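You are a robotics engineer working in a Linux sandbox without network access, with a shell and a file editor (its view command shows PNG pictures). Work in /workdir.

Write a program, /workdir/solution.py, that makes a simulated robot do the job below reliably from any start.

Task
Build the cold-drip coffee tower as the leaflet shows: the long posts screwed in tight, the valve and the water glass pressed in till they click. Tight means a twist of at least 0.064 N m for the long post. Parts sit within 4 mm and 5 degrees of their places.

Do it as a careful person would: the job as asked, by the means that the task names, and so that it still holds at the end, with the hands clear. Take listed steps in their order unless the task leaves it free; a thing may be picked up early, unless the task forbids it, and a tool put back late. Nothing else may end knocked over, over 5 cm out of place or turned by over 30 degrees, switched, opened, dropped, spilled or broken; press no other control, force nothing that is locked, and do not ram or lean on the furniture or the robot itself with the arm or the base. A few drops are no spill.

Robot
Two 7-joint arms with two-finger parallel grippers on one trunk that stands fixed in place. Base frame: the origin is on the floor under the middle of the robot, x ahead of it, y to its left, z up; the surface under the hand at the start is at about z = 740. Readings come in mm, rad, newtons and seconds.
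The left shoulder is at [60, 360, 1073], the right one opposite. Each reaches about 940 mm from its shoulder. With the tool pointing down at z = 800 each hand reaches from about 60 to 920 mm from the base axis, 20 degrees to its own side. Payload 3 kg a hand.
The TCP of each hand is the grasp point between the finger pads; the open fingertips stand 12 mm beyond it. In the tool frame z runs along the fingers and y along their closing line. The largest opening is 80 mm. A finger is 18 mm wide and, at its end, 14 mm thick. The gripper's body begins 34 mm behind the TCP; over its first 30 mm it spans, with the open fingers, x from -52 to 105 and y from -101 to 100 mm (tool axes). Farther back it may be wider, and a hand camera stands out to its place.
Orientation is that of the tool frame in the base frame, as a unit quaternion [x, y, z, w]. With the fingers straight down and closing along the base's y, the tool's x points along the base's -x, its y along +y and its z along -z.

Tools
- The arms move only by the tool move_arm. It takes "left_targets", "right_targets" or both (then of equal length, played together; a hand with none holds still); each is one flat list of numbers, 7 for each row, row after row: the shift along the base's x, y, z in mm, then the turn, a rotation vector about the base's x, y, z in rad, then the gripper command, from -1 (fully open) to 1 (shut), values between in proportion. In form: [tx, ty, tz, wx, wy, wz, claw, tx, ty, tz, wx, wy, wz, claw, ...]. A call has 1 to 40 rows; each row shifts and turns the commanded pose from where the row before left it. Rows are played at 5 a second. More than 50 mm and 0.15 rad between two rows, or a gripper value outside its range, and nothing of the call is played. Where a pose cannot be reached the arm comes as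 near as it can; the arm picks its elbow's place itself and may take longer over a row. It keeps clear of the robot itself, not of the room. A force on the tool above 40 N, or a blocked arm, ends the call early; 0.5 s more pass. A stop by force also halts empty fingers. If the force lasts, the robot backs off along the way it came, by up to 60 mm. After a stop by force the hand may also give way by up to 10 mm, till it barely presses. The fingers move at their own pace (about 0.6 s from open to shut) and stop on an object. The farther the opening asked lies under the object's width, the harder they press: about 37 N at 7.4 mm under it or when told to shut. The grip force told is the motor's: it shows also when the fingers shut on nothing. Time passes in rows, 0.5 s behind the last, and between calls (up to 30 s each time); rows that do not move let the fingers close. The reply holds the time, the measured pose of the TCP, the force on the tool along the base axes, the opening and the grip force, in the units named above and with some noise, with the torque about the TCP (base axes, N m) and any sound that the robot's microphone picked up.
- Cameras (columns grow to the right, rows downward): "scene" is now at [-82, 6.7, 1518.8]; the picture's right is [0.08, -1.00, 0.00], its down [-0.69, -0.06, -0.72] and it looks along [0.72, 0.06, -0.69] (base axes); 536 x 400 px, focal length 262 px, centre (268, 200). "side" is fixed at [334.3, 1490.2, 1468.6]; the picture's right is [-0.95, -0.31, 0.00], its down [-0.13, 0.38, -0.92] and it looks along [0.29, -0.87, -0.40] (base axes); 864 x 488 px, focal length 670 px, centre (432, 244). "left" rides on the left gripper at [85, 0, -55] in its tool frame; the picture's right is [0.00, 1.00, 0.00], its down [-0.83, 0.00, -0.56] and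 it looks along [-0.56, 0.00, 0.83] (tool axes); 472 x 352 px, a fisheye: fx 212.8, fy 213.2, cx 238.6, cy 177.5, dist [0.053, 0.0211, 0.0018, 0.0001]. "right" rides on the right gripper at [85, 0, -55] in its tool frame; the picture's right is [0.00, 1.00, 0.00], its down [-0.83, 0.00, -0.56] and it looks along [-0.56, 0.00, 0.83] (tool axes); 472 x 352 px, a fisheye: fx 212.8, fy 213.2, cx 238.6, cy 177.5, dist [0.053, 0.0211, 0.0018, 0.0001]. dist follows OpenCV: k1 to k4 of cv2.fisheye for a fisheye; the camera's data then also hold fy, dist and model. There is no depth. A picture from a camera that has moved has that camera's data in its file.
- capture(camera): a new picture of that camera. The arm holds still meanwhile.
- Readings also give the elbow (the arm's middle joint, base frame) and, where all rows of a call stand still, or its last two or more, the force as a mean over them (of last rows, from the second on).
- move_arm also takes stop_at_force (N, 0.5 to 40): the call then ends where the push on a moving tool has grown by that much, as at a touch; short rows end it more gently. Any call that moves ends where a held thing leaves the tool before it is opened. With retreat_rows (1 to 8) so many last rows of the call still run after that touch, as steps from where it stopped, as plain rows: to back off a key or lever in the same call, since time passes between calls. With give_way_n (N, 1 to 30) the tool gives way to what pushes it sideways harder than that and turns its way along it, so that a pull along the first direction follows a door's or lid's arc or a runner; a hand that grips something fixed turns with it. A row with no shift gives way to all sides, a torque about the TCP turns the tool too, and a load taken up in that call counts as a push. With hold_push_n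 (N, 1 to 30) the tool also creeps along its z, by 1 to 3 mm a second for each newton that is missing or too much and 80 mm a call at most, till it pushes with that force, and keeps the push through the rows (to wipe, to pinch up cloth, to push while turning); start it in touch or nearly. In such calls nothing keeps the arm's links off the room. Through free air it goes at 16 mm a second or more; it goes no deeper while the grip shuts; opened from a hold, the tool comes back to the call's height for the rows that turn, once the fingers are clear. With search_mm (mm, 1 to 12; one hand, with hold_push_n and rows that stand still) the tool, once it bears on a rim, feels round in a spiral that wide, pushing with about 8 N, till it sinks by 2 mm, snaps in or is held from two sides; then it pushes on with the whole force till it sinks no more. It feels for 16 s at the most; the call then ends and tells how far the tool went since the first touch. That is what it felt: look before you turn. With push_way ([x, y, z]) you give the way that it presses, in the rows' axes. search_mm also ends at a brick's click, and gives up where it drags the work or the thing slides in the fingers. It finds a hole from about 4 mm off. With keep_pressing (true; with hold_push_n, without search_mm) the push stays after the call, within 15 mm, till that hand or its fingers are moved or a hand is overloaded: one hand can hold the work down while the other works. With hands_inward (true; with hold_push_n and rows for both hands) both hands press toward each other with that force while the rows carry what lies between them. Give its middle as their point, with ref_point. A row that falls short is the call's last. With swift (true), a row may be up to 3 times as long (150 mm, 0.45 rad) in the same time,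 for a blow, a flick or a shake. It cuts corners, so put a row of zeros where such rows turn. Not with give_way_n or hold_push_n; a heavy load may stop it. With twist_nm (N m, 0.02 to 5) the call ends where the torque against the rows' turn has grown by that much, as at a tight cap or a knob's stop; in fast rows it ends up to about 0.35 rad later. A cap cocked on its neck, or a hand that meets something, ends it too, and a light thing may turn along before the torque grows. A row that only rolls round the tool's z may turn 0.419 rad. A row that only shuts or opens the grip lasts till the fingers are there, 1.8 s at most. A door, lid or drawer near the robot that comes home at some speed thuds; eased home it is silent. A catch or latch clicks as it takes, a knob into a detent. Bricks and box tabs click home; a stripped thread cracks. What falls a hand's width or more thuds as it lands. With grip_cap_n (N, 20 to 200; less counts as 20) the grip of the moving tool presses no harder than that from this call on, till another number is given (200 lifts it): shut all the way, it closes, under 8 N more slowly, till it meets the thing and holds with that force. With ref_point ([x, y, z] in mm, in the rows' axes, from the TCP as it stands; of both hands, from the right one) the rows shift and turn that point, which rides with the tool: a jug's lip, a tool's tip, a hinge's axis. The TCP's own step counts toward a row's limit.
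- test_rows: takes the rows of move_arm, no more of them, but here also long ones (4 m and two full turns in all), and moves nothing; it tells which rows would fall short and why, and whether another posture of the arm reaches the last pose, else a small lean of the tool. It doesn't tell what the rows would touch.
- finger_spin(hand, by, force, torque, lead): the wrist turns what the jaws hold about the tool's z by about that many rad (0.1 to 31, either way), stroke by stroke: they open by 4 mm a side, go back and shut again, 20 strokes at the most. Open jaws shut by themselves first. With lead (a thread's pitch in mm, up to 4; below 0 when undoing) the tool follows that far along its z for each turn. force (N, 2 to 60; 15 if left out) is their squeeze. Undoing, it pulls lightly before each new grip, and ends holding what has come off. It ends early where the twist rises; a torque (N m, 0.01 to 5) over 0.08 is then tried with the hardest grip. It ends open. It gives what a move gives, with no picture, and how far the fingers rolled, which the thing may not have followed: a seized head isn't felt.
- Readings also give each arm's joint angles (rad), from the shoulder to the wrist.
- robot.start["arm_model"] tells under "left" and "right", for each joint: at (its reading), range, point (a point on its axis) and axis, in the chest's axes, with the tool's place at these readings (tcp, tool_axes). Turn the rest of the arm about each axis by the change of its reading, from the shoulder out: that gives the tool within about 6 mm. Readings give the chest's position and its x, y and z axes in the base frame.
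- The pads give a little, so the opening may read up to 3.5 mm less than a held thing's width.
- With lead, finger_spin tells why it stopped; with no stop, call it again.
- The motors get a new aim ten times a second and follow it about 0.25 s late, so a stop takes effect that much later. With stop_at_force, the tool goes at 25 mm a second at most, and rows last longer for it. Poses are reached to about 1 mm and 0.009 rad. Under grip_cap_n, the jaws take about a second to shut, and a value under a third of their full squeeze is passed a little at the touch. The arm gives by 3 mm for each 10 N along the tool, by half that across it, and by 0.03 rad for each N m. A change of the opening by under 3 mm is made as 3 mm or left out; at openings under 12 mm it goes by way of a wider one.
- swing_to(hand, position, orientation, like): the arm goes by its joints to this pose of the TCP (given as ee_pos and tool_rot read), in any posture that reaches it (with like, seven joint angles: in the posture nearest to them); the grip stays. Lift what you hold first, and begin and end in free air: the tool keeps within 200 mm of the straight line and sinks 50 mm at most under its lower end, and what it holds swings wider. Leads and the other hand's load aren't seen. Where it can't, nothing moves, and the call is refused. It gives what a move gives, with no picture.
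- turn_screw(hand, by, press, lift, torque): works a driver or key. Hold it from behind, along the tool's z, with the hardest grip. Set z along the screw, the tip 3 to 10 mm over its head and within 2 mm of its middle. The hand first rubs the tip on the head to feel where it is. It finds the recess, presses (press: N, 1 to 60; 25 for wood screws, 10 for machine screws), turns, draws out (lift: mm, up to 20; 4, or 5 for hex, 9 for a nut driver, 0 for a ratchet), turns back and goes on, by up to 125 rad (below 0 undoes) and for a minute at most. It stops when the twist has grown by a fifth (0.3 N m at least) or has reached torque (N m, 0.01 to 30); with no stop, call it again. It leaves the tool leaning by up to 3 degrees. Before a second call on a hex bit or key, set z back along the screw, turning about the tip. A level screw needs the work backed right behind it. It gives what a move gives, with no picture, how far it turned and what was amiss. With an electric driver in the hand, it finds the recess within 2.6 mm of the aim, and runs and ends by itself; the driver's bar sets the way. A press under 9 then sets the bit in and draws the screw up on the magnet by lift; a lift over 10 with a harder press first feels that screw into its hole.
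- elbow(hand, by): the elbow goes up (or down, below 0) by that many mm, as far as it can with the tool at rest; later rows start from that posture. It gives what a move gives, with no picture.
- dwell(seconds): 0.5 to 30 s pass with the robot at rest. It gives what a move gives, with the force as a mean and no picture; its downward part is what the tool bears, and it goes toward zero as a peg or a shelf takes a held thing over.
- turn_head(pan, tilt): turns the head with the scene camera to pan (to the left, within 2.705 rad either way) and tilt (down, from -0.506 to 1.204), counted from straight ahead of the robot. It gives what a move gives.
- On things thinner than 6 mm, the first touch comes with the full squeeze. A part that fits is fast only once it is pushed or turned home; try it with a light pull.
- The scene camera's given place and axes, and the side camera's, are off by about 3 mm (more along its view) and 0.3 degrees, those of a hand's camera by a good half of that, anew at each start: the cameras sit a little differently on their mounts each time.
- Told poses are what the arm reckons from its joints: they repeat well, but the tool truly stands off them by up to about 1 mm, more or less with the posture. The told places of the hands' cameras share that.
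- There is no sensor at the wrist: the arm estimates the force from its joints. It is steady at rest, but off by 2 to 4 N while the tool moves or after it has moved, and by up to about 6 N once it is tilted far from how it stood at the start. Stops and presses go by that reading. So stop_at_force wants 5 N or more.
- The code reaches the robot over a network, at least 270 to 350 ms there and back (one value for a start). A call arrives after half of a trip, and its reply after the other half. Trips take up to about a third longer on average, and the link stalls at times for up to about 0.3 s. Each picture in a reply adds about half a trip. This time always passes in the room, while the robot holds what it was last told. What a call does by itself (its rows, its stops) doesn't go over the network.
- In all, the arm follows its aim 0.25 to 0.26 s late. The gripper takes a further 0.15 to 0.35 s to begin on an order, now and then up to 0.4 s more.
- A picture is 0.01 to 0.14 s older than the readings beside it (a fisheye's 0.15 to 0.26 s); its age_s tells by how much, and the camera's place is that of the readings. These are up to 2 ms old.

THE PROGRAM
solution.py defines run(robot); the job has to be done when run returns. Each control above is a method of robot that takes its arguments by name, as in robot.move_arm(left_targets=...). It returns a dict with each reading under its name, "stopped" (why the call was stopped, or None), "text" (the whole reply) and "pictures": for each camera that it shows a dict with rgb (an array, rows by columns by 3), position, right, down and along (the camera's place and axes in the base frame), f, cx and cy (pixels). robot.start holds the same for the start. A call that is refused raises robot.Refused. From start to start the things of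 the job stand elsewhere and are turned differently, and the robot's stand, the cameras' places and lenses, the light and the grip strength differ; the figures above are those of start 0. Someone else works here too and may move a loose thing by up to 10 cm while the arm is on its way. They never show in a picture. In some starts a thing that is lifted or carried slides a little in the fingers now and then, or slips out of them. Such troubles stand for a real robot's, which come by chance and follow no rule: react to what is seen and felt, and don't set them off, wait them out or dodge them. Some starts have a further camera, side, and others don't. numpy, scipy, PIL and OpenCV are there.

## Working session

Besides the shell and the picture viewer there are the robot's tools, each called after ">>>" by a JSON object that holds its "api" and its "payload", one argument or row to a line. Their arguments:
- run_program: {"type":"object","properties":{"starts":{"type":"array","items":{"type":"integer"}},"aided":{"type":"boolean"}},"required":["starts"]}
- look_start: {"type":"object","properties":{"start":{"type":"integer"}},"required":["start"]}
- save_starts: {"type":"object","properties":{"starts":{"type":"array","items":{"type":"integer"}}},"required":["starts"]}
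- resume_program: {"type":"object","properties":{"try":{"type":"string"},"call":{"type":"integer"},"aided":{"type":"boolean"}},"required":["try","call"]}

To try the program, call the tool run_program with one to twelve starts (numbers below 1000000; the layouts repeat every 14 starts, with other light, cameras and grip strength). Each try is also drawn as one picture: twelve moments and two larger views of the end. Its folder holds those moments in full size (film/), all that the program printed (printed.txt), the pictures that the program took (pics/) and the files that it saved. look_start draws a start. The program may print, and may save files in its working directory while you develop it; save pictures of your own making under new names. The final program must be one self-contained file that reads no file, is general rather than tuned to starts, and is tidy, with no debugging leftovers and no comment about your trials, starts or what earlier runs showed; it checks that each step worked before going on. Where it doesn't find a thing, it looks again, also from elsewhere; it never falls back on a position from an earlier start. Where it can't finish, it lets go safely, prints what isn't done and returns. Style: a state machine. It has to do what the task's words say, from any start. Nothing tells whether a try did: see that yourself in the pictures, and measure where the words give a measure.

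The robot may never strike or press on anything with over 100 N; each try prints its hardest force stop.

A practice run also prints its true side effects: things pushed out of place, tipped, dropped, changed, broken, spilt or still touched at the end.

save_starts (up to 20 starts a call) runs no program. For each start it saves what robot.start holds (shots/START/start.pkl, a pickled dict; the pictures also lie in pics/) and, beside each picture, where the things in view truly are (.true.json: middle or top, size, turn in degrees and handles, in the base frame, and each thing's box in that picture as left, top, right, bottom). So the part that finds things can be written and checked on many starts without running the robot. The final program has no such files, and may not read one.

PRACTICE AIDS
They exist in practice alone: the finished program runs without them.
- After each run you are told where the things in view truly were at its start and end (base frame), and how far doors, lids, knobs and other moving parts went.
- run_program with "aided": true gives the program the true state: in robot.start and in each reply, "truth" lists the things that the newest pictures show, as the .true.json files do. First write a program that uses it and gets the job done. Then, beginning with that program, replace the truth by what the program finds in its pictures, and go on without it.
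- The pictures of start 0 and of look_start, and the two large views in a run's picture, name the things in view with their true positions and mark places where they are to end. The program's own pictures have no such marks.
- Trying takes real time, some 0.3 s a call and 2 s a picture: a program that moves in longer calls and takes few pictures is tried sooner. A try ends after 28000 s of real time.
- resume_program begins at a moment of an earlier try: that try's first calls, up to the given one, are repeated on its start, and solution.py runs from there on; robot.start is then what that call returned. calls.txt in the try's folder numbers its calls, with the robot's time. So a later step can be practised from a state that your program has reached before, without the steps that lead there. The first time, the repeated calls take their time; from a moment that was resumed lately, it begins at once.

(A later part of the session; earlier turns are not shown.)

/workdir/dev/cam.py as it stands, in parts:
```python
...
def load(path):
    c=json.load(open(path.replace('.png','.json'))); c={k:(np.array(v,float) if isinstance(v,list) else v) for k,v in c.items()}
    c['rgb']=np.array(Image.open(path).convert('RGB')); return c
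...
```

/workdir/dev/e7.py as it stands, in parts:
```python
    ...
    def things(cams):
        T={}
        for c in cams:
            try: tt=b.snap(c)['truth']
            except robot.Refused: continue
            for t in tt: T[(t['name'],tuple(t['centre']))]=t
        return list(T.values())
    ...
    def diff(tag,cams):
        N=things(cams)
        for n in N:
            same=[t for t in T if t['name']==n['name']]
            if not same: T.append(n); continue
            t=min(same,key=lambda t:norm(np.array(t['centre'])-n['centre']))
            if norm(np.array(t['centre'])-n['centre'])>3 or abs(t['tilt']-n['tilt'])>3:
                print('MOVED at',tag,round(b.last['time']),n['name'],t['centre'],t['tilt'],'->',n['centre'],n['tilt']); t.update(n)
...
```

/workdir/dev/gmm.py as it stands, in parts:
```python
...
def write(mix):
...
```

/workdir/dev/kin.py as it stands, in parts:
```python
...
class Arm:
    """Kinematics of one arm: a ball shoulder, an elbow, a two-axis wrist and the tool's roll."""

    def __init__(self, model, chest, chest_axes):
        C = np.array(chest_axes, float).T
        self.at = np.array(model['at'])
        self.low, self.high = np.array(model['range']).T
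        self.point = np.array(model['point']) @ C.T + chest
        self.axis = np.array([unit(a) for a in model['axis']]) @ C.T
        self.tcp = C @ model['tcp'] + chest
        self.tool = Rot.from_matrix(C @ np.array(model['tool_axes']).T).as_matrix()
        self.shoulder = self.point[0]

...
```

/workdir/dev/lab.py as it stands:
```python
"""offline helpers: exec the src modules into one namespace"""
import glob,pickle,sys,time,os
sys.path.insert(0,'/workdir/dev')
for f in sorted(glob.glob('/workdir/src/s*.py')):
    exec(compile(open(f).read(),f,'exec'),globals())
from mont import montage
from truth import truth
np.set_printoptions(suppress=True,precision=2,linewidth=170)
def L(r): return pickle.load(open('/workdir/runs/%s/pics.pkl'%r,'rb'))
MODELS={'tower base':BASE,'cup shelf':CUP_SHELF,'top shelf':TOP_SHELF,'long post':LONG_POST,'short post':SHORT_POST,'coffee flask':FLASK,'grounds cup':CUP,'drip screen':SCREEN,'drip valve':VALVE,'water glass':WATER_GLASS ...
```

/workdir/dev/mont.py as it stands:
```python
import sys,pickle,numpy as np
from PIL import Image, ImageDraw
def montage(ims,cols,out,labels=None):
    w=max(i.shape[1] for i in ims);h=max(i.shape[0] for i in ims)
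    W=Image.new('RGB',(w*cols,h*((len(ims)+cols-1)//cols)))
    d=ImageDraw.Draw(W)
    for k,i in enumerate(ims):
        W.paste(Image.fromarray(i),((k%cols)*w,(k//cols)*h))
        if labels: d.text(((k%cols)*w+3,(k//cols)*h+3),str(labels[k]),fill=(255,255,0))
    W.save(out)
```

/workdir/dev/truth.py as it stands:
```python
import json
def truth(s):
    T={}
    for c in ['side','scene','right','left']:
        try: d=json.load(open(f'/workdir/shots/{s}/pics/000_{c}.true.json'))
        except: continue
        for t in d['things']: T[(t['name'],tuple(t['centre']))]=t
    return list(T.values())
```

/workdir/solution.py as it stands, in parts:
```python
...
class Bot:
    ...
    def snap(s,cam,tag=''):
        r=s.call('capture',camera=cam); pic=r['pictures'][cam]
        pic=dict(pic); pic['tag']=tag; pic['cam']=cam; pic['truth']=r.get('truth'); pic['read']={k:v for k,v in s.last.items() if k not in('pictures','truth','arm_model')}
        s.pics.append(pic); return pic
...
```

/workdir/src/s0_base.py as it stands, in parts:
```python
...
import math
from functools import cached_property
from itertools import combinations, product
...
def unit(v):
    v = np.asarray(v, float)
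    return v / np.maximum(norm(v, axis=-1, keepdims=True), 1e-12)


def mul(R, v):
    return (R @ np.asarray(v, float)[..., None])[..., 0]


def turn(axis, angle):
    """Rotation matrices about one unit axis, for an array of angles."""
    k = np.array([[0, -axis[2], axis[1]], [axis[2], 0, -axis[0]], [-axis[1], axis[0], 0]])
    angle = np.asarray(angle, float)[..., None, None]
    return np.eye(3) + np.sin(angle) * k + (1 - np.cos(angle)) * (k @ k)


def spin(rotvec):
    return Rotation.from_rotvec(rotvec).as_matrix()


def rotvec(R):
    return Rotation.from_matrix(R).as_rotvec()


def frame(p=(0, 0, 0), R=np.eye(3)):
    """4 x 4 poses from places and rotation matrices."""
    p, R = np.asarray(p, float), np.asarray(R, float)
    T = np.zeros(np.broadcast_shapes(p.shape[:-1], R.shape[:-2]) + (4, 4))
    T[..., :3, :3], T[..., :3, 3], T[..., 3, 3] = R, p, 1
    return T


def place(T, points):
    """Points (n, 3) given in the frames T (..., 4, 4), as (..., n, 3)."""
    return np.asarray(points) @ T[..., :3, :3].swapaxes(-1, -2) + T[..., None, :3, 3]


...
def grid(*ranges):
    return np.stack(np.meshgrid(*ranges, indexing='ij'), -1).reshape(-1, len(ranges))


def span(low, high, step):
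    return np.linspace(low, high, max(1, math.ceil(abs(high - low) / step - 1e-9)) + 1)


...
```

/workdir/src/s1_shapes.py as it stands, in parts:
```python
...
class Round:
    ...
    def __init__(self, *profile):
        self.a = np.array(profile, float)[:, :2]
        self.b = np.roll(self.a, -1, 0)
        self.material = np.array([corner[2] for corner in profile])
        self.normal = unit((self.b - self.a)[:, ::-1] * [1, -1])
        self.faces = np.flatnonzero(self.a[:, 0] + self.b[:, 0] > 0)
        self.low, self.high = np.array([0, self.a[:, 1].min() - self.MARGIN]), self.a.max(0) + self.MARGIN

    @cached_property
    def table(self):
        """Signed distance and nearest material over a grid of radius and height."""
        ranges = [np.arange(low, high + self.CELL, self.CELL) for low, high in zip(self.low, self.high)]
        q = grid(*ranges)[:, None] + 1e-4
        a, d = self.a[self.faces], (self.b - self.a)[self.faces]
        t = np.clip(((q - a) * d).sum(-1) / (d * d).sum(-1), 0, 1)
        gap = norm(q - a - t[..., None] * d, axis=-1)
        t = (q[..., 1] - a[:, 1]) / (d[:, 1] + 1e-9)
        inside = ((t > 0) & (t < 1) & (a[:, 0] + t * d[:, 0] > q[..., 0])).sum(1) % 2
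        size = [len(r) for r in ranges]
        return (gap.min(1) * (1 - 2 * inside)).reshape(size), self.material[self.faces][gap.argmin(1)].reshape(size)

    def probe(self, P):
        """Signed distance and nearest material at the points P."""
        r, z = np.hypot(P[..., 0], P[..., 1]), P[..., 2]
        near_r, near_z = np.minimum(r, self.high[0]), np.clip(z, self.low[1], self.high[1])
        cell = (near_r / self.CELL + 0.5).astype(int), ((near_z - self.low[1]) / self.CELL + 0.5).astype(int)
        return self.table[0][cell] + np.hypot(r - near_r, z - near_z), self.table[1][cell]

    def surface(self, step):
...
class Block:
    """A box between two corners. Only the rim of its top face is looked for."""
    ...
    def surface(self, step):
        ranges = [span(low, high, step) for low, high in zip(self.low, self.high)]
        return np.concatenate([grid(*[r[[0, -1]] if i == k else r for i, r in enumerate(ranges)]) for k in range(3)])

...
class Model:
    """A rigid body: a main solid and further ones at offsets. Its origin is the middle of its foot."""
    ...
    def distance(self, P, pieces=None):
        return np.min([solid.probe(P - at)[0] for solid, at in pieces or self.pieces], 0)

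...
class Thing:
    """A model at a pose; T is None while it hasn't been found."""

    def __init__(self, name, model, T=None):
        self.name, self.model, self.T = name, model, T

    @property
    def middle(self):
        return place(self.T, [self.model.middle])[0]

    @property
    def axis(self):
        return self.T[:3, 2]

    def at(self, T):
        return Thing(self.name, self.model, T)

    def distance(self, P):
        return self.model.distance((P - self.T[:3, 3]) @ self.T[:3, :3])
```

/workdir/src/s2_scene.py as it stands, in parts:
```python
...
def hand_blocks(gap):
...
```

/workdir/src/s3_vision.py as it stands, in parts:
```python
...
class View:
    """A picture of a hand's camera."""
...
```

```bash
cd /workdir; cat > src/s5_arm.py <<'EOF'
# --------------------------------------------------------------------------------------------------- arms

def angle_about(axis, u, v):
    """The turn about an axis that takes u towards v."""
    return np.arctan2(np.cross(u, v) @ axis, (u * v).sum(-1) - (u @ axis) * (v @ axis))


def two_turns(a, b, u, v, sign):
    """The angles about a and b that take u to v; nan where there are none."""
    c, n = a @ b, np.cross(a, b)
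    x, y = (c * (u @ b) - v @ a) / (c * c - 1), (c * (v @ a) - u @ b) / (c * c - 1)
    rest = ((u * u).sum(-1) - x * x - y * y - 2 * x * y * c) / (n @ n)
    between = x[:, None] * a + y[:, None] * b + (sign * np.sqrt(np.where(rest < 0, np.nan, rest)))[:, None] * n
    return angle_about(a, between, v), angle_about(b, u, between)


class Arm:
    """Kinematics of one arm: a ball shoulder, an elbow, a two-axis wrist and the tool's roll."""

    def __init__(self, model, chest):
        self.at, (self.low, self.high) = np.array(model['at']), np.array(model['range']).T
        self.point, self.axis = place(chest, model['point']), unit(model['axis']) @ chest[:3, :3].T
        self.tool = chest @ frame(model['tcp'], spin(rotvec(np.array(model['tool_axes']).T)))
        self.shoulder, self.elbow, self.wrist = self.point[[0, 3, 4]]
        self.rolls = span(self.low[6] + 0.1, self.high[6] - 0.1, 0.15)

    def forward(self, q):
        """The tool's pose, the elbow and the wrist for joint angles (..., 7)."""
        change, R, shift, points = np.asarray(q) - self.at, np.eye(3), np.zeros(3), []
        for i in range(7):
            points.append(mul(R, self.point[i]) + shift)
            R = R @ turn(self.axis[i], change[..., i])
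            shift = points[-1] - mul(R, self.point[i])
        return frame(shift, R) @ self.tool, points[3], points[4]

    def inverse(self, T):
        """All postures for the tool poses (n, 4, 4): the index of the pose and the joint angles of each."""
        axis, T = self.axis, T @ inv(self.tool)
        R6 = T[:, None, :3, :3] @ turn(axis[6], self.at[6] - self.rolls)
        reach = self.shoulder - place(T, self.point[6:]) - mul(R6, self.wrist - self.point[6])
        fore, upper = self.wrist - self.elbow, self.shoulder - self.elbow
        cos = (fore @ fore + upper @ upper - (reach ** 2).sum(-1)) / (2 * norm(fore) * norm(upper))
        pose, roll = (np.repeat(index, 2) for index in np.nonzero(np.abs(cos) < 1))
        R6, bend, sign = R6[pose, roll], angle_about(axis[3], fore, upper), np.resize([1, -1], len(pose))
        d4 = bend - np.sign(bend) * np.arccos(cos[pose, roll])
        R4 = turn(axis[3], d4)
        d5, d6 = two_turns(axis[4], axis[5], mul(R6.swapaxes(1, 2), reach[pose, roll]), upper @ R4 - fore, sign)
        keep = np.repeat(np.flatnonzero(np.isfinite(d5)), 2)
        R3 = (R6 @ (R4 @ turn(axis[4], d5) @ turn(axis[5], d6)).swapaxes(1, 2))[keep]
        d1, d2 = two_turns(axis[0], axis[1], np.tile(axis[2], (len(keep), 1)), R3 @ axis[2], np.resize([1, -1], len(keep)))
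        d3 = angle_about(axis[2], axis[1], mul((turn(axis[0], d1) @ turn(axis[1], d2)).swapaxes(1, 2), R3 @ axis[1]))
        q = np.c_[d1, d2, d3, d4[keep], d5[keep], d6[keep], self.rolls[roll[keep]] - self.at[6]] + self.at
        middle = (self.low + self.high) / 2
        q = (q - middle + np.pi) % (2 * np.pi) - np.pi + middle
        within = ((q > self.low + 0.08) & (q < self.high - 0.08)).all(1)
        return pose[keep][within], q[within]

    def strain(self, q):
        """How awkward postures are: near the joints' ends, stretched out, or with the elbow swung aside."""
        room = np.minimum(q - self.low, self.high - q)
        return (6 * (np.maximum(0.5 - room, 0) ** 2).sum(-1) + 8 * np.maximum(1.0 - q[..., 3], 0) ** 2
                + q ** 2 @ [0.1, 0, 0.3, 0, 0.1, 0, 0] + np.maximum(np.abs(q[..., 1]) - 1.2, 0) * 3)

    def postures(self, T, like=None):
        """The easiest posture for each tool pose and its cost, which is infinite for poses out of reach."""
        pose, q = self.inverse(T)
        cost = self.strain(q) + (0 if like is None else np.abs(q - like).sum(1))
        order = np.argsort(-cost)
        best, costs = np.tile(self.at, (len(T), 1)), np.full(len(T), np.inf)
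        best[pose[order]], costs[pose[order]] = q[order], cost[order]
        return best, costs

    def balls(self, q):
        """Balls round the wrist and the forearm, for joint angles (n, 7)."""
        T, elbow, wrist = self.forward(q)
        side = 55 * unit(np.cross(T[:, :3, 2], wrist - T[:, :3, 3]))
        centres = [wrist + side, wrist - side] + [wrist + share * (elbow - wrist) for share in span(0, 1, 0.2)]
        return np.concatenate([np.stack(centres, 1), np.full((len(q), len(centres), 1), 70)], -1)


def packed(block, radius, margin):
    """Balls (centre, radius) that fill a block, and points along the two long edges of its far face."""
    low, high = block.low, block.high
    inner = grid(*[span(a + radius, max(b - radius, a + radius), 1.3 * radius) for a, b in zip(low, high)])
    edge = grid([low[0], high[0]], span(low[1], high[1], max(1.3 * radius, 15)), [high[2]])
    return np.r_[np.c_[inner, np.full(len(inner), radius + margin)], np.c_[edge, np.full(len(edge), margin)]]


@cache
def hand_balls(gap):
    """Balls round the hand, in the tool's frame. Those of the bulky parts include a margin."""
    sizes = [(21, 4), (16, 4)] + [(4.5, 0)] * 2 + [(4.5, 0.5)] * 2 + [(9, 1)] * 2
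    camera = [(95, 0, -65, 28), (72, 0, -80, 20), (45, 0, -88, 20)]
    flange = [(0, 0, z, 54) for z in (-150, -190, -225)]
    flange += [(60 * math.cos(a), 60 * math.sin(a), -135, 32) for a in np.arange(8) * np.pi / 4]
    return np.concatenate([packed(block, *size) for block, size in zip(hand_blocks(gap), sizes)] + [camera, flange])


def part_balls(model, T=np.eye(4)):
    points = place(T, model.surface(max(model.radius / 6, 7)))
    return np.c_[points, np.zeros(len(points))]


def carried(T, balls):
    """Balls (n, 4) given in the frames T (..., 4, 4), as (..., n, 4)."""
    centres = place(T, balls[:, :3])
    return np.concatenate([centres, np.broadcast_to(balls[:, 3:], centres.shape[:-1] + (1,))], -1)


def clearance(balls, things, most=30):
    """The least distance of each set of balls (..., n, 4) from these things, up to `most`."""
    flat = balls.reshape(-1, 4)
    gaps, lowest = np.full(len(flat), float(most)), flat[:, 2] - flat[:, 3] - most
    for thing in things:
        near = np.flatnonzero(lowest < thing.top)
        near = near[norm(flat[near, :3] - thing.middle, axis=1) < thing.model.radius + flat[near, 3] + most]
        if len(near):
            gaps[near] = np.minimum(gaps[near], thing.distance(flat[near, :3]) - flat[near, 3])
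    return gaps.reshape(balls.shape[:-1]).min(-1)


def joint_line(a, b, step):
    return a + span(0, 1, step / max(np.abs(b - a) @ [1, 1, 0.6, 0.6, 0.4, 0.4, 0.2], 1e-6))[:, None] * (b - a)


def find_way(arm, start, goal, balls, things, toll):
    """Postures that lead from one posture to another clear of the things, or None. Detours go up and towards the
    shoulder; `toll` gives an extra cost for tool poses on the way."""
    def room(q):
        return np.minimum(clearance(carried(arm.forward(q)[0], balls), things), clearance(arm.balls(q), things))

    def detours(q):
        T = arm.forward(q)[0]
        inward = unit((arm.shoulder - T[:3, 3]) * [1, 1, 0])
        shifts = grid([0, 40, 90, 150, 230, 320], [0, 50, 120, 200, 300])[1:] @ [Z, inward]
        found, cost = arm.postures(frame(T[:3, 3] + shifts, T[:3, :3]), q)
        found = found[cost < np.inf]
        return np.r_[[q], found[room(found) > 25]] if len(found) else q[None]

    def length(a, b):
        path = arm.forward(a[..., None, :] + span(0, 1, 0.2)[:, None] * (b - a)[..., None, :])[0]
        steps = norm(np.diff(path[..., :3, 3], axis=-2), axis=-1)
        return (steps * (1 + toll(path[..., 1:, :, :]))).sum(-1) + 30 * np.abs(b - a).sum(-1)

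    @cache
    def free(a, b):
        q = joint_line(ends[a], ends[b], 0.02)
        along = span(0, 1, 1 / max(len(q) - 1, 1)) * np.abs(ends[b] - ends[a]).max()
        gaps = room(q)
        return (gaps > np.minimum(20, np.minimum(gaps[0] + 40 * along, gaps[-1] + 40 * along[::-1]) - 2)).all()

    outs, ins = detours(start), detours(goal)
    ends = np.r_[outs, ins]
    cost = length(start, outs)[:, None] + length(outs[:, None], ins[None]) + length(ins, goal)
    for a, b in zip(*np.unravel_index(np.argsort(cost, axis=None), cost.shape)):
        b += len(outs)
        if free(0, a) and free(b, len(outs)) and free(a, b):
            return ends[[0, a, b, len(outs)]]
    return None


EOF
python3 - <<'EOF'
import re
f='/workdir/src/s0_base.py'; t=open(f).read()
t=t.replace("from functools import cached_property","from functools import cache, cached_property"); open(f,'w').write(t)
f='/workdir/src/s1_shapes.py'; t=open(f).read()
t=t.replace('''    @property
    def middle(self):
        return place(self.T, [self.model.middle])[0]

    @property
    def axis(self):
        return self.T[:3, 2]
''','''    @cached_property
    def middle(self):
        return place(self.T, [self.model.middle])[0]

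    @cached_property
    def top(self):
        return place(self.T, self.model.surface(12))[:, 2].max()

    @property
    def axis(self):
        return self.T[:3, 2]
''').replace('"""A model at a pose; T is None while it hasn\'t been found."""','"""A model at a pose."""')
open(f,'w').write(t)
EOF
cd dev; cat > t_arm.py <<'EOF'
from render import *
s=pickle.load(open('../shots/0/start.pkl','rb'))
chest=frame(s['chest position'],np.array(s['chest axes']).T)
for h in ('left','right'):
    a=Arm(s['arm_model'][h],chest)
    rng=np.random.default_rng(0)
    q=rng.uniform(a.low+.3,a.high-.3,(500,7)); q[:,3]=rng.uniform(.7,2.6,500); T=a.forward(q)[0]
    t0=time.time(); Q,c=a.postures(T); print(time.time()-t0,np.isfinite(c).mean())
    ok=np.isfinite(c); print(np.abs(a.forward(Q[ok])[0]-T[ok])[:,:3,3].max(),np.abs(a.forward(Q[ok])[0]-T[ok])[:,:3,:3].max())
    DOWN=np.diag([-1.,1,-1])
    for r in (600,700,750,775,790,800):
        T=frame(a.shoulder*[1,1,0]+[r,0,860],turn(Z,np.radians([0,90,180,270]))@DOWN); Q,c=a.postures(T); print(r,c,Q[0],Q[2])
print(len(hand_balls(40)))
EOF
python3 --version; python3 t_arm.py
```

```text
Python 3.13.15
0.06508660316467285 1.0
0.07651806221292645 2.6201263381153694e-14
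600 [0. 0. 0. 0.] [-0.07  0.45  0.07  2.03 -0.05  0.66  0.04] [-0.09  0.45  0.09  2.03 -0.06  0.66 -3.1 ]
700 [0. 0. 0. 0.] [-0.06  0.71  0.07  1.58 -0.06  0.85  0.04] [-0.07  0.71  0.08  1.58 -0.07  0.85 -3.1 ]
750 [0. 0. 0. 0.] [-0.06  0.88  0.08  1.27 -0.07  0.99  0.04] [-0.07  0.88  0.09  1.27 -0.09  0.99 -3.1 ]
775 [0. 0. 0. 0.] [-0.05  1.    0.09  1.07 -0.09  1.08  0.04] [-0.06  1.    0.11  1.07 -0.1   1.08 -3.1 ]
790 [0.07 0.07 0.07 0.07] [-0.05  1.08  0.1   0.91 -0.1   1.15  0.04] [-0.06  1.09  0.12  0.91 -0.12  1.15 -3.1 ]
800 [0.49 0.5  0.5  0.49] [-0.05  1.17  0.12  0.75 -0.12  1.22  0.04] [-0.06  1.17  0.14  0.75 -0.14  1.22 -3.1 ]
0.05864214897155762 1.0
0.05521358542728194 3.5860203695392556e-14
600 [0. 0. 0. 0.] [-0.07  0.45  0.07  2.03 -0.05  0.66  0.04] [-0.09  0.45  0.09  2.03 -0.06  0.66 -3.1 ]
700 [0. 0. 0. 0.] [-0.06  0.71  0.07  1.58 -0.06  0.85  0.04] [-0.07  0.71  0.08  1.58 -0.07  0.85 -3.1 ]
750 [0. 0. 0. 0.] [-0.06  0.88  0.08  1.27 -0.07  0.99  0.04] [-0.07  0.88  0.09  1.27 -0.09  0.99 -3.1 ]
775 [0. 0. 0. 0.] [-0.05  1.    0.09  1.07 -0.09  1.08  0.04] [-0.06  1.    0.11  1.07 -0.1   1.08 -3.1 ]
790 [0.07 0.07 0.08 0.08] [-0.05  1.09  0.1   0.91 -0.1   1.15  0.04] [-0.06  1.09  0.12  0.91 -0.12  1.15 -3.1 ]
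800 [0.5  0.5  0.51 0.5 ] [-0.05  1.17  0.12  0.75 -0.12  1.22  0.04] [-0.06  1.17  0.14  0.75 -0.14  1.23 -3.1 ]
208
```

```bash
cd /workdir; df -h . | tail -1; du -sh runs; ls runs/010_start1 runs/010_start1/pics | head -40; cat runs/010_start1/pics/0*_left.json | head -c 900; echo; cat runs/010_start1/calls.txt | head -8; python3 -c "
import pickle
P=pickle.load(open('runs/010_start1/pics.pkl','rb'))
print({k:v for k,v in P[0].items() if k not in('rgb','truth','read')})"
```

```text
/dev/vda        252G  2.0G   80G   3% /
492M	runs
runs/010_start1:
calls.txt
film
film.png
pics
pics.pkl
printed.txt
solution.py

runs/010_start1/pics:
000_left.json
000_left.png
000_right.json
000_right.png
000_scene.json
000_scene.png
000_side.json
000_side.png
029_left.json
029_left.png
032_left.json
032_left.png
036_left.json
036_left.png
039_left.json
039_left.png
044_left.json
044_left.png
049_left.json
049_left.png
{"position": [415.6, 426.3, 1050.0], "right": [-0.009, 1.0, -0.0033], "down": [0.8271, 0.0092, 0.562], "along": [0.562, 0.0024, -0.8271], "f": 212.8, "cx": 238.6, "cy": 177.5, "fy": 213.2, "dist": [0.053, 0.0211, 0.0018, 0.0001], "model": "fisheye", "age_s": 0.174}{"position": [679.8, 159.7, 857.3], "right": [1.0, -0.0013, 0.0014], "down": [-0.0018, -0.8266, 0.5627], "along": [0.0005, -0.5627, -0.8266], "f": 212.8, "cx": 238.6, "cy": 177.5, "fy": 213.2, "dist": [0.053, 0.0211, 0.0018, 0.0001], "model": "fisheye", "age_s": 0.176}{"position": [679.7, 160.4, 822.8], "right": [1.0, -0.0075, -0.0009], "down": [-0.0057, -0.8277, 0.561], "along": [-0.0048, -0.5611, -0.8277], "f": 212.8, "cx": 238.6, "cy": 177.5, "fy": 213.2, "dist": [0.053, 0.0211, 0.0018, 0.0001], "model": "fisheye", "age_s": 0.181}{"position": [600.6, 162.1, 821.5], "right": [1.0, 0.0056, 0.0002], "down": [0.0045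, -0.8279, 0.
1 2.7 s move_arm
2 4.6 s move_arm
3 7.7 s swing_to
4 8.9 s move_arm
5 10.2 s move_arm
6 11.5 s dwell
7 14.7 s move_arm
8 16.5 s dwell
{'position': array([679.8, 159.7, 857.3]), 'right': array([ 1.    , -0.0013,  0.0014]), 'down': array([-0.0018, -0.8266,  0.5627]), 'along': array([ 5.000e-04, -5.627e-01, -8.266e-01]), 'f': 212.8, 'cx': 238.6, 'cy': 177.5, 'fy': 213.2, 'dist': array([0.053 , 0.0211, 0.0018, 0.0001]), 'model': 'fisheye', 'age_s': 0.176, 'tag': 'pre', 'cam': 'left'}
```

```bash
cd /workdir; python3 - <<'EOF'
f='/workdir/src/s5_arm.py'; t=open(f).read()
t=t.replace('''    """The least distance of each set of balls (..., n, 4) from these things, up to `most`."""
    flat = balls.reshape(-1, 4)
    gaps, lowest = np.full(len(flat), float(most)), flat[:, 2] - flat[:, 3] - most
    for thing in things:
        near = np.flatnonzero(lowest < thing.top)
''','''    """The least distance of each set of balls (..., n, 4) from the table and these things, up to `most`."""
    flat = balls.reshape(-1, 4)
    lowest = flat[:, 2] - flat[:, 3]
    gaps = np.minimum(lowest - TABLE_Z, most)
    for thing in things:
        near = np.flatnonzero(lowest < thing.top + most)
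''')
open(f,'w').write(t)
EOF
cat > src/s7_hand.py <<'EOF'
# -------------------------------------------------------------------------------------------------- hands

class Trouble(Exception):
    """A step didn't go as planned."""


def line(a, b, step=45.0):
    """Poses on the straight way from a to b, a row apart."""
    shift, twisting = b[:3, 3] - a[:3, 3], rotvec(b[:3, :3] @ a[:3, :3].T)
    shares = span(0, 1, 1 / max(norm(shift) / step, norm(twisting) / min(0.14, step / 60), 1))[1:, None]
    return frame(a[:3, 3] + shares * shift, spin(shares * twisting) @ a[:3, :3])


def raised(T, height):
    return frame(height * Z) @ T


def backed(T, distance):
    return T @ frame(-distance * Z)


class Hand:
    """One arm with its gripper and camera. `load` is the held part, posed in the tool's frame."""

    def __init__(self, robot, side):
        start = robot.start
        self.robot, self.side, self.eye, self.claw, self.load = robot, side, None, -1.0, None
        self.arm = Arm(start['arm_model'][side], frame(start['chest position'], np.array(start['chest axes']).T))
        self.outward = np.sign(self.arm.shoulder[1])
        self.read(start)

    def read(self, reply):
        self.T = frame(reply[f'{self.side}_ee_pos'], Rotation.from_quat(reply[f'{self.side}_tool_rot']).as_matrix())
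        self.q, self.gap = np.array(reply[f'{self.side}_joint angles']), reply[f'{self.side}_finger_gap']
        self.force = np.array(reply.get(f'{self.side}_mean force', reply[f'{self.side}_contact_force']))
        self.text = reply['text']

    def call(self, control, **arguments):
        """Gives why the control stopped early, if it did."""
        try:
            reply = getattr(self.robot, control)(**arguments)
        except self.robot.Refused as refusal:
            raise Trouble(f'{control} was refused: {refusal}') from None
        self.read(reply)
        return reply['stopped']

    def look(self):
        picture = self.robot.capture(camera=self.side)['pictures'][self.side]
        self.eye = self.eye or Eye(picture)
        view = View(picture, self.eye, self.gap)
        self.T = view.tool
        return view

    def play(self, poses, rest=1, **options):
        """Leads the tool through these poses, a row each, and rests for some rows. Gives why it stopped early."""
        path = np.concatenate([[self.T], poses] + [poses[-1:]] * rest)
        turns = rotvec(path[1:, :3, :3] @ path[:-1, :3, :3].swapaxes(1, 2))
        rows = np.c_[np.diff(path[:, :3, 3], axis=0), turns, np.full(len(turns), self.claw)].round(5)
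        for first in range(0, len(rows), 40):
            stopped = self.call('move_arm', **{f'{self.side}_targets': rows[first:first + 40].ravel().tolist()}, **options)
            if stopped:
                return stopped
        return None

    def move(self, T, step=45.0, **options):
        return self.play(line(self.T, T, step), **options)

    def off(self, T, point=(0, 0, 0)):
        """How far the tool is from a pose: at a point that rides with it, and in its turn."""
        return norm(place(T, [point]) - place(self.T, [point])), norm(rotvec(T[:3, :3] @ self.T[:3, :3].T))

    def settle(self, T, point=(0, 0, 0), within=0.3):
        """Corrects the tool's pose till a point that rides with it is close to where it should be."""
        for _ in range(4):
            distance, angle = self.off(T, point)
            if distance < within and angle < 0.01:
                break
            self.move(T, 10, rest=2)

    def set_gap(self, gap):
        """Sets the fingers' opening for the rows to come."""
        self.claw = float(np.clip(1 - 2 * gap / FULL_GAP, -1, 1))

    def grip(self, gap):
        self.set_gap(gap)
        self.play(self.T[None], rest=0)
        self.play(self.T[None], rest=0)

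    def balls(self):
        own = hand_balls(round(max(self.gap, FULL_GAP * (1 - self.claw) / 2)))
        return own if self.load is None else np.r_[own, part_balls(self.load.model, self.load.T)]

    def travel(self, T, things, toll=lambda T: 0, like=None):
        """Goes to a pose on a way that is clear of these things."""
        for attempt in range(3):
            goal, cost = self.arm.postures(T[None], like)
            way = find_way(self.arm, self.q, goal[0], self.balls(), things, toll) if cost[0] < np.inf else None
            if way is None:
                raise Trouble(f'the {self.side} hand finds no way')
            path = self.arm.forward(np.concatenate([joint_line(a, b, 0.005) for a, b in zip(way, way[1:])]))[0]
            rows = np.cumsum(np.maximum(norm(np.diff(path[:, :3, 3], axis=0), axis=1) / 42,
                                        norm(rotvec(path[1:, :3, :3] @ path[:-1, :3, :3].swapaxes(1, 2)), axis=1) / 0.125))
            path = np.r_[path[1:][np.searchsorted(rows, span(0, rows[-1], 1)[1:-1])], [T]] if len(rows) else T[None]
            if attempt < 2:
                stopped = self.play(path)
            else:
                stopped = self.swing(T, goal[0])
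            distance, angle = self.off(T)
            if self.load and self.gap < 2:
                raise Trouble(f'the {self.load.name} has slipped out')
            if distance < 5 and angle < 0.04:
                return
        raise Trouble(f'the {self.side} hand was stopped on its way: {stopped}')

    def swing(self, T, q):
        return self.call('swing_to', hand=self.side, position=T[:3, 3].tolist(), like=q.tolist(),
                         orientation=Rotation.from_matrix(T[:3, :3]).as_quat().tolist())

    def scan(self, point, things):
        """Takes pictures all round from above a point, or from as near to there as the hand can get."""
        inward = unit((self.arm.shoulder - point) * [1, 1, 0])
        shifts = grid([0, 50, 100, 150, 200], [0, 50, 100, 150, 200, 260]) @ [Z, inward]
        stations = frame(point * [1, 1, 0] + (TABLE_Z + 220) * Z + shifts[np.argsort(norm(shifts, axis=1))], DOWN)
        rolls = span(self.arm.low[6] + 0.5, self.arm.high[6] - 0.5, 0.4)
        for q, cost in zip(*self.arm.postures(stations)):
            q = np.c_[np.tile(q[:6], (len(rolls), 1)), rolls[::1 if self.q[6] < rolls.mean() else -1]]
            poses = self.arm.forward(q)[0]
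            if cost < 1 and min(clearance(carried(poses, self.balls()), things).min(), clearance(self.arm.balls(q), things)[0]) > 22:
                self.travel(poses[0], things, like=q[0])
                views = [self.look()]
                for k in range(1, len(poses) - 3, 4):
                    self.play(self.T @ inv(poses[k - 1]) @ poses[k:k + 4])
                    views.append(self.look())
                return views
        return []

    def park(self, things):
        home = frame(self.arm.shoulder + [380, 190 * self.outward, -50], DOWN)
        if norm(self.T[:3, 3] - home[:3, 3]) > 20:
            self.travel(home, things)


EOF
cat > dev/harness.py <<'EOF'


# ---- dev harness (never part of the final file)
import pickle as _pk, time as _tm, traceback as _tb
np.set_printoptions(suppress=True, precision=2, linewidth=200)
class Recorder:
    def __init__(s, robot):
        s._r, s.start, s.Refused, s.f, s.n, s.time, s.truth = robot, robot.start, robot.Refused, open('log.pkl', 'wb'), 0, 0, {}
        s.keep('start', {}, robot.start)
    def keep(s, name, k, r):
        _pk.dump((name, k, r), s.f); s.f.flush()
        if isinstance(r, dict):
            s.time = r.get('time', s.time); s.last = r
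            if r.get('truth'): s.truth = r['truth']
    def __getattr__(s, name):
        def f(**k):
            try: r = getattr(s._r, name)(**k)
            except s.Refused as e:
                s.keep(name, k, str(e)); raise
            s.n += 1; s.keep(name, k, r)
            if r.get('stopped'): print('   [%d %.0fs] %s: %s' % (s.n, s.time, name, r['stopped'][:150]))
            for key in r:
                if 'sound' in key or 'hear' in key: print('   [%d] %s: %s' % (s.n, key, r[key]))
            return r
        return f
EOF
cat > dev/x1.py <<'EOF'
DOWN = np.diag([-1.0, 1, -1])
def run(robot):
    robot = Recorder(robot)
    hands = [Hand(robot, s) for s in ('right', 'left')]
    unknown = [Thing('unknown', Model(Block((0, -800, 0), (800, 800, 160))), frame((480, 0, TABLE_Z)))]
    for hand in hands:
        for y in (120, 400):
            V = hand.scan(np.array([700., y * hand.outward, 0]), unknown); print(robot.time, len(V), hand.q)
        hand.park(unknown); print(robot.time, hand.q)
EOF
cat > mk.sh <<'EOF'
#!/bin/bash
# mk.sh            -> clean solution.py
# mk.sh dev/x.py   -> with harness and that experiment
cd /workdir
if [ -z "$1" ]; then cat src/s*.py > solution.py; else cat src/s*.py dev/harness.py "$@" > solution.py; fi
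python3 -m py_compile solution.py && rm -rf __pycache__ && wc -l solution.py
EOF
chmod +x mk.sh; ./mk.sh dev/x1.py
```

```text
1160 solution.py
```

>>> {"api": "run_program", "payload": {
  "starts": [14],
  "aided": true
}}

```text
start 14: the program ran to its end; ended at 51 s after 34 calls; force stops 0; side effects: none; picture: runs/012_start14/film.png
truly, at the start (base frame, mm): tower base middle [706.0, 111.0, 749.0], turned -90.0 degrees; cup shelf middle [816.0, 497.0, 773.0], turned -85.0 degrees; top shelf middle [785.0, -235.0, 774.0], turned -90.0 degrees; short post middle [776.0, 354.0, 795.0], turned -85.0 degrees; short post middle [831.0, 359.0, 795.0], turned -85.0 degrees; short post middle [886.0, 364.0, 795.0], turned -85.0 degrees; coffee flask middle [640.0, -36.0, 782.0], turned 27.0 degrees; grounds cup middle [640.0, -183.0, 785.0], turned -90.0 degrees; drip screen middle [609.0, -334.0, 764.0], turned 106.0 degrees; walnut lid middle [652.0, 259.0, 754.0], turned 118.0 degrees; long post middle [692.0, 542.0, 819.0], turned -85.0 degrees; long post middle [697.0, 483.0, 819.0], turned -85.0 degrees; long post middle [702.0, 423.0, 819.0], turned -85.0 degrees; drip valve middle [710.0, -11.0, 752.0], turned 164.0 degrees; water glass middle [783.0, -8.0, 771.0], turned 104.0 degrees; glassware board middle [730.0, -188.0, 769.0], turned -90.0 degrees
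truly, at the end (base frame, mm): tower base middle [706.0, 111.0, 749.0], turned -90.0 degrees; cup shelf middle [816.0, 497.0, 773.0], turned -85.0 degrees; top shelf middle [785.0, -235.0, 774.0], turned -90.0 degrees; short post middle [776.0, 354.0, 795.0], turned -85.0 degrees; short post middle [831.0, 359.0, 795.0], turned -85.0 degrees; short post middle [886.0, 364.0, 795.0], turned -85.0 degrees; coffee flask middle [640.0, -36.0, 782.0], turned 27.0 degrees; grounds cup middle [640.0, -183.0, 785.0], turned -90.0 degrees; drip screen middle [609.0, -334.0, 764.0], turned 106.0 degrees; walnut lid middle [652.0, 259.0, 754.0], turned 118.0 degrees; long post middle [692.0, 542.0, 819.0], turned -85.0 degrees; long post middle [697.0, 483.0, 819.0], turned -85.0 degrees; long post middle [702.0, 423.0, 819.0], turned -85.0 degrees; drip valve middle [710.0, -11.0, 752.0], turned 164.0 degrees; water glass middle [783.0, -8.0, 771.0], turned 104.0 degrees
10.2 4 [-0.15  0.62  0.63  1.61 -0.4   1.05 -2.89]
20.8 4 [ 0.12  0.41 -0.2   1.81  0.1   0.94  1.57]
25.3 [-0.12 -0.33 -0.34  2.53 -0.13  0.93 -0.37]
35.7 4 [-0.31  0.7   0.84  1.59 -0.58  1.11 -2.8 ]
46.5 4 [-0.09  0.4   0.02  1.82  0.    0.93  1.63]
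51.0 [-0.36 -0.31 -0.1   2.54 -0.04  0.91 -0.43]
```

```bash
cd /workdir/dev; cat >> lab.py <<'EOF'
def LOG(r):
    if isinstance(r,tuple): r=sorted(glob.glob('/workdir/runs/%03d_start%d'%r))[-1].split('/')[-1]
    out=[]
    with open('/workdir/runs/%s/log.pkl'%r,'rb') as f:
        while True:
            try: out.append(pickle.load(f))
            except EOFError: return out
def log_views(log):
    eyes={}; V=[]; gap={'left':80,'right':80}
    for n,(name,k,r) in enumerate(log):
        if not isinstance(r,dict): continue
        for h in gap: gap[h]=r.get(h+'_finger_gap',gap[h])
        if name=='capture' and k['camera'] in gap:
            h=k['camera']; p=r['pictures'][h]; eyes[h]=eyes.get(h) or Eye(p)
            v=View(p,eyes[h],gap[h]); v.hand=h; v.truth=r.get('truth'); v.n=n; V.append(v)
    return V,eyes
EOF
python3 -c "
from render import *
V,eyes=log_views(LOG((12,14)))
montage([cv2.resize(v.rgb,None,fx=.8,fy=.8,interpolation=cv2.INTER_AREA) for v in V],4,'../v/a.png',[v.tool[:3,3].round() for v in V])"
```

```text
(no output)
```

View /workdir/v/a.png

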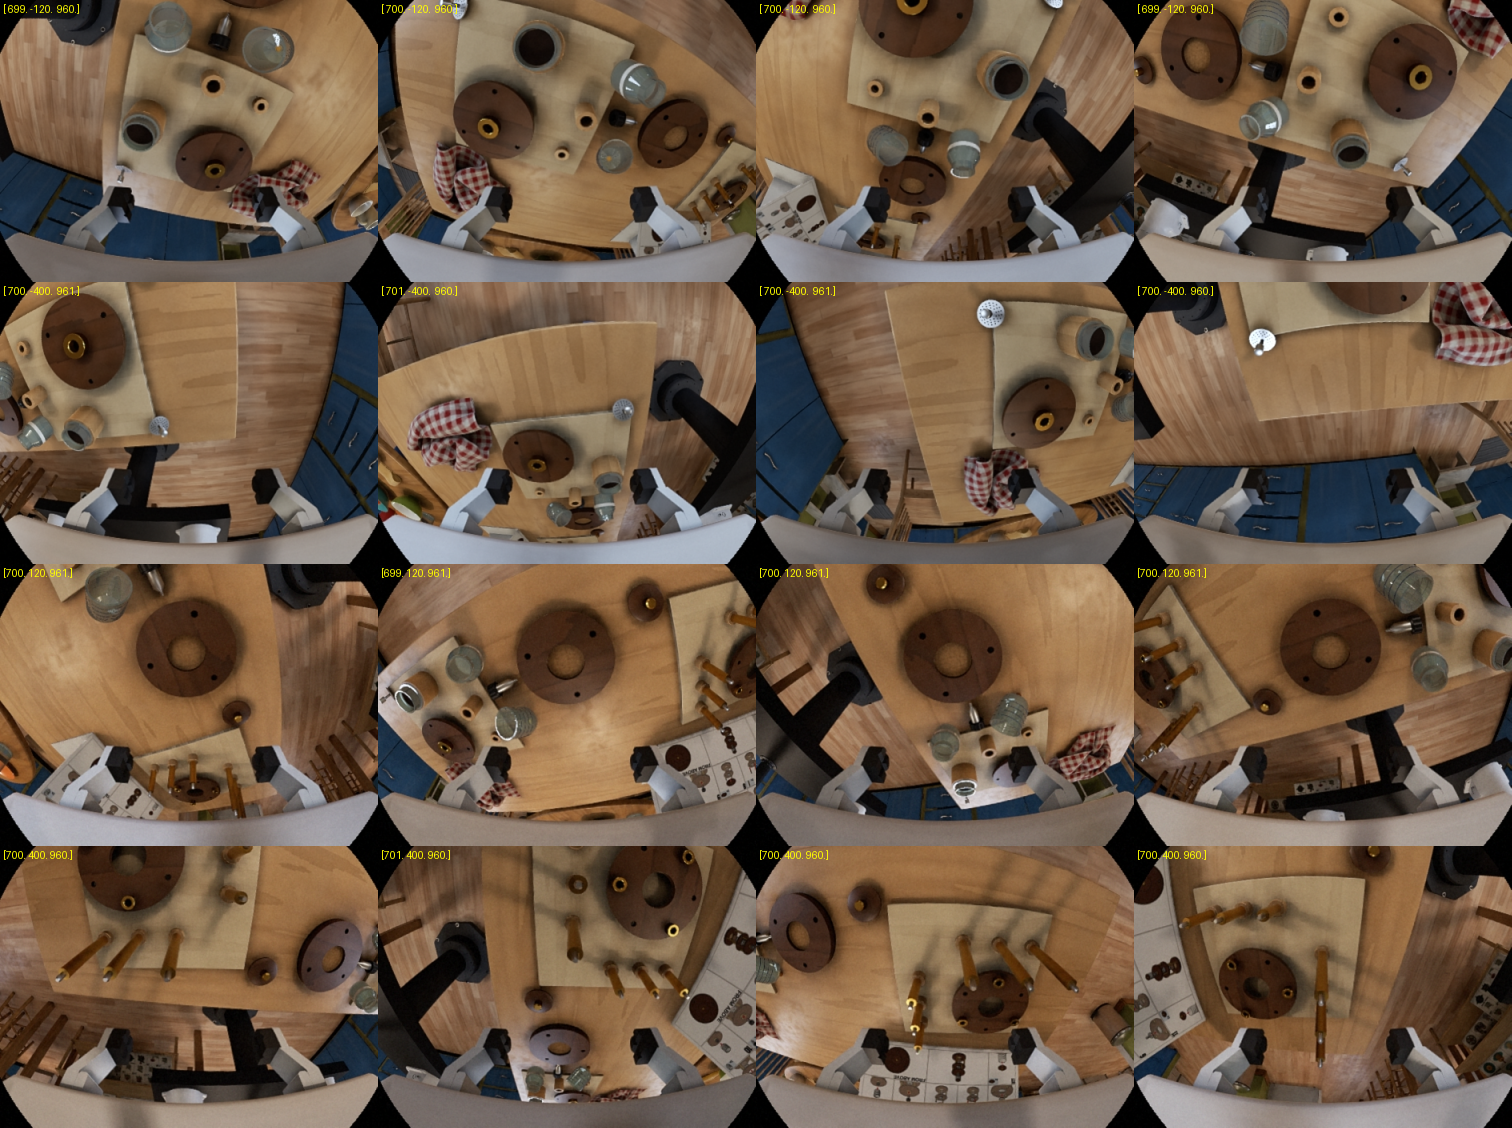

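```bash
cd /workdir; sed -i 's/for y in (120, 400)/for y in (120, 380)/; s/; print(robot.time, len(V), hand.q)//; s/; print(robot.time, hand.q)//' dev/x1.py; ./mk.sh dev/x1.py
```

```text
1160 solution.py
```

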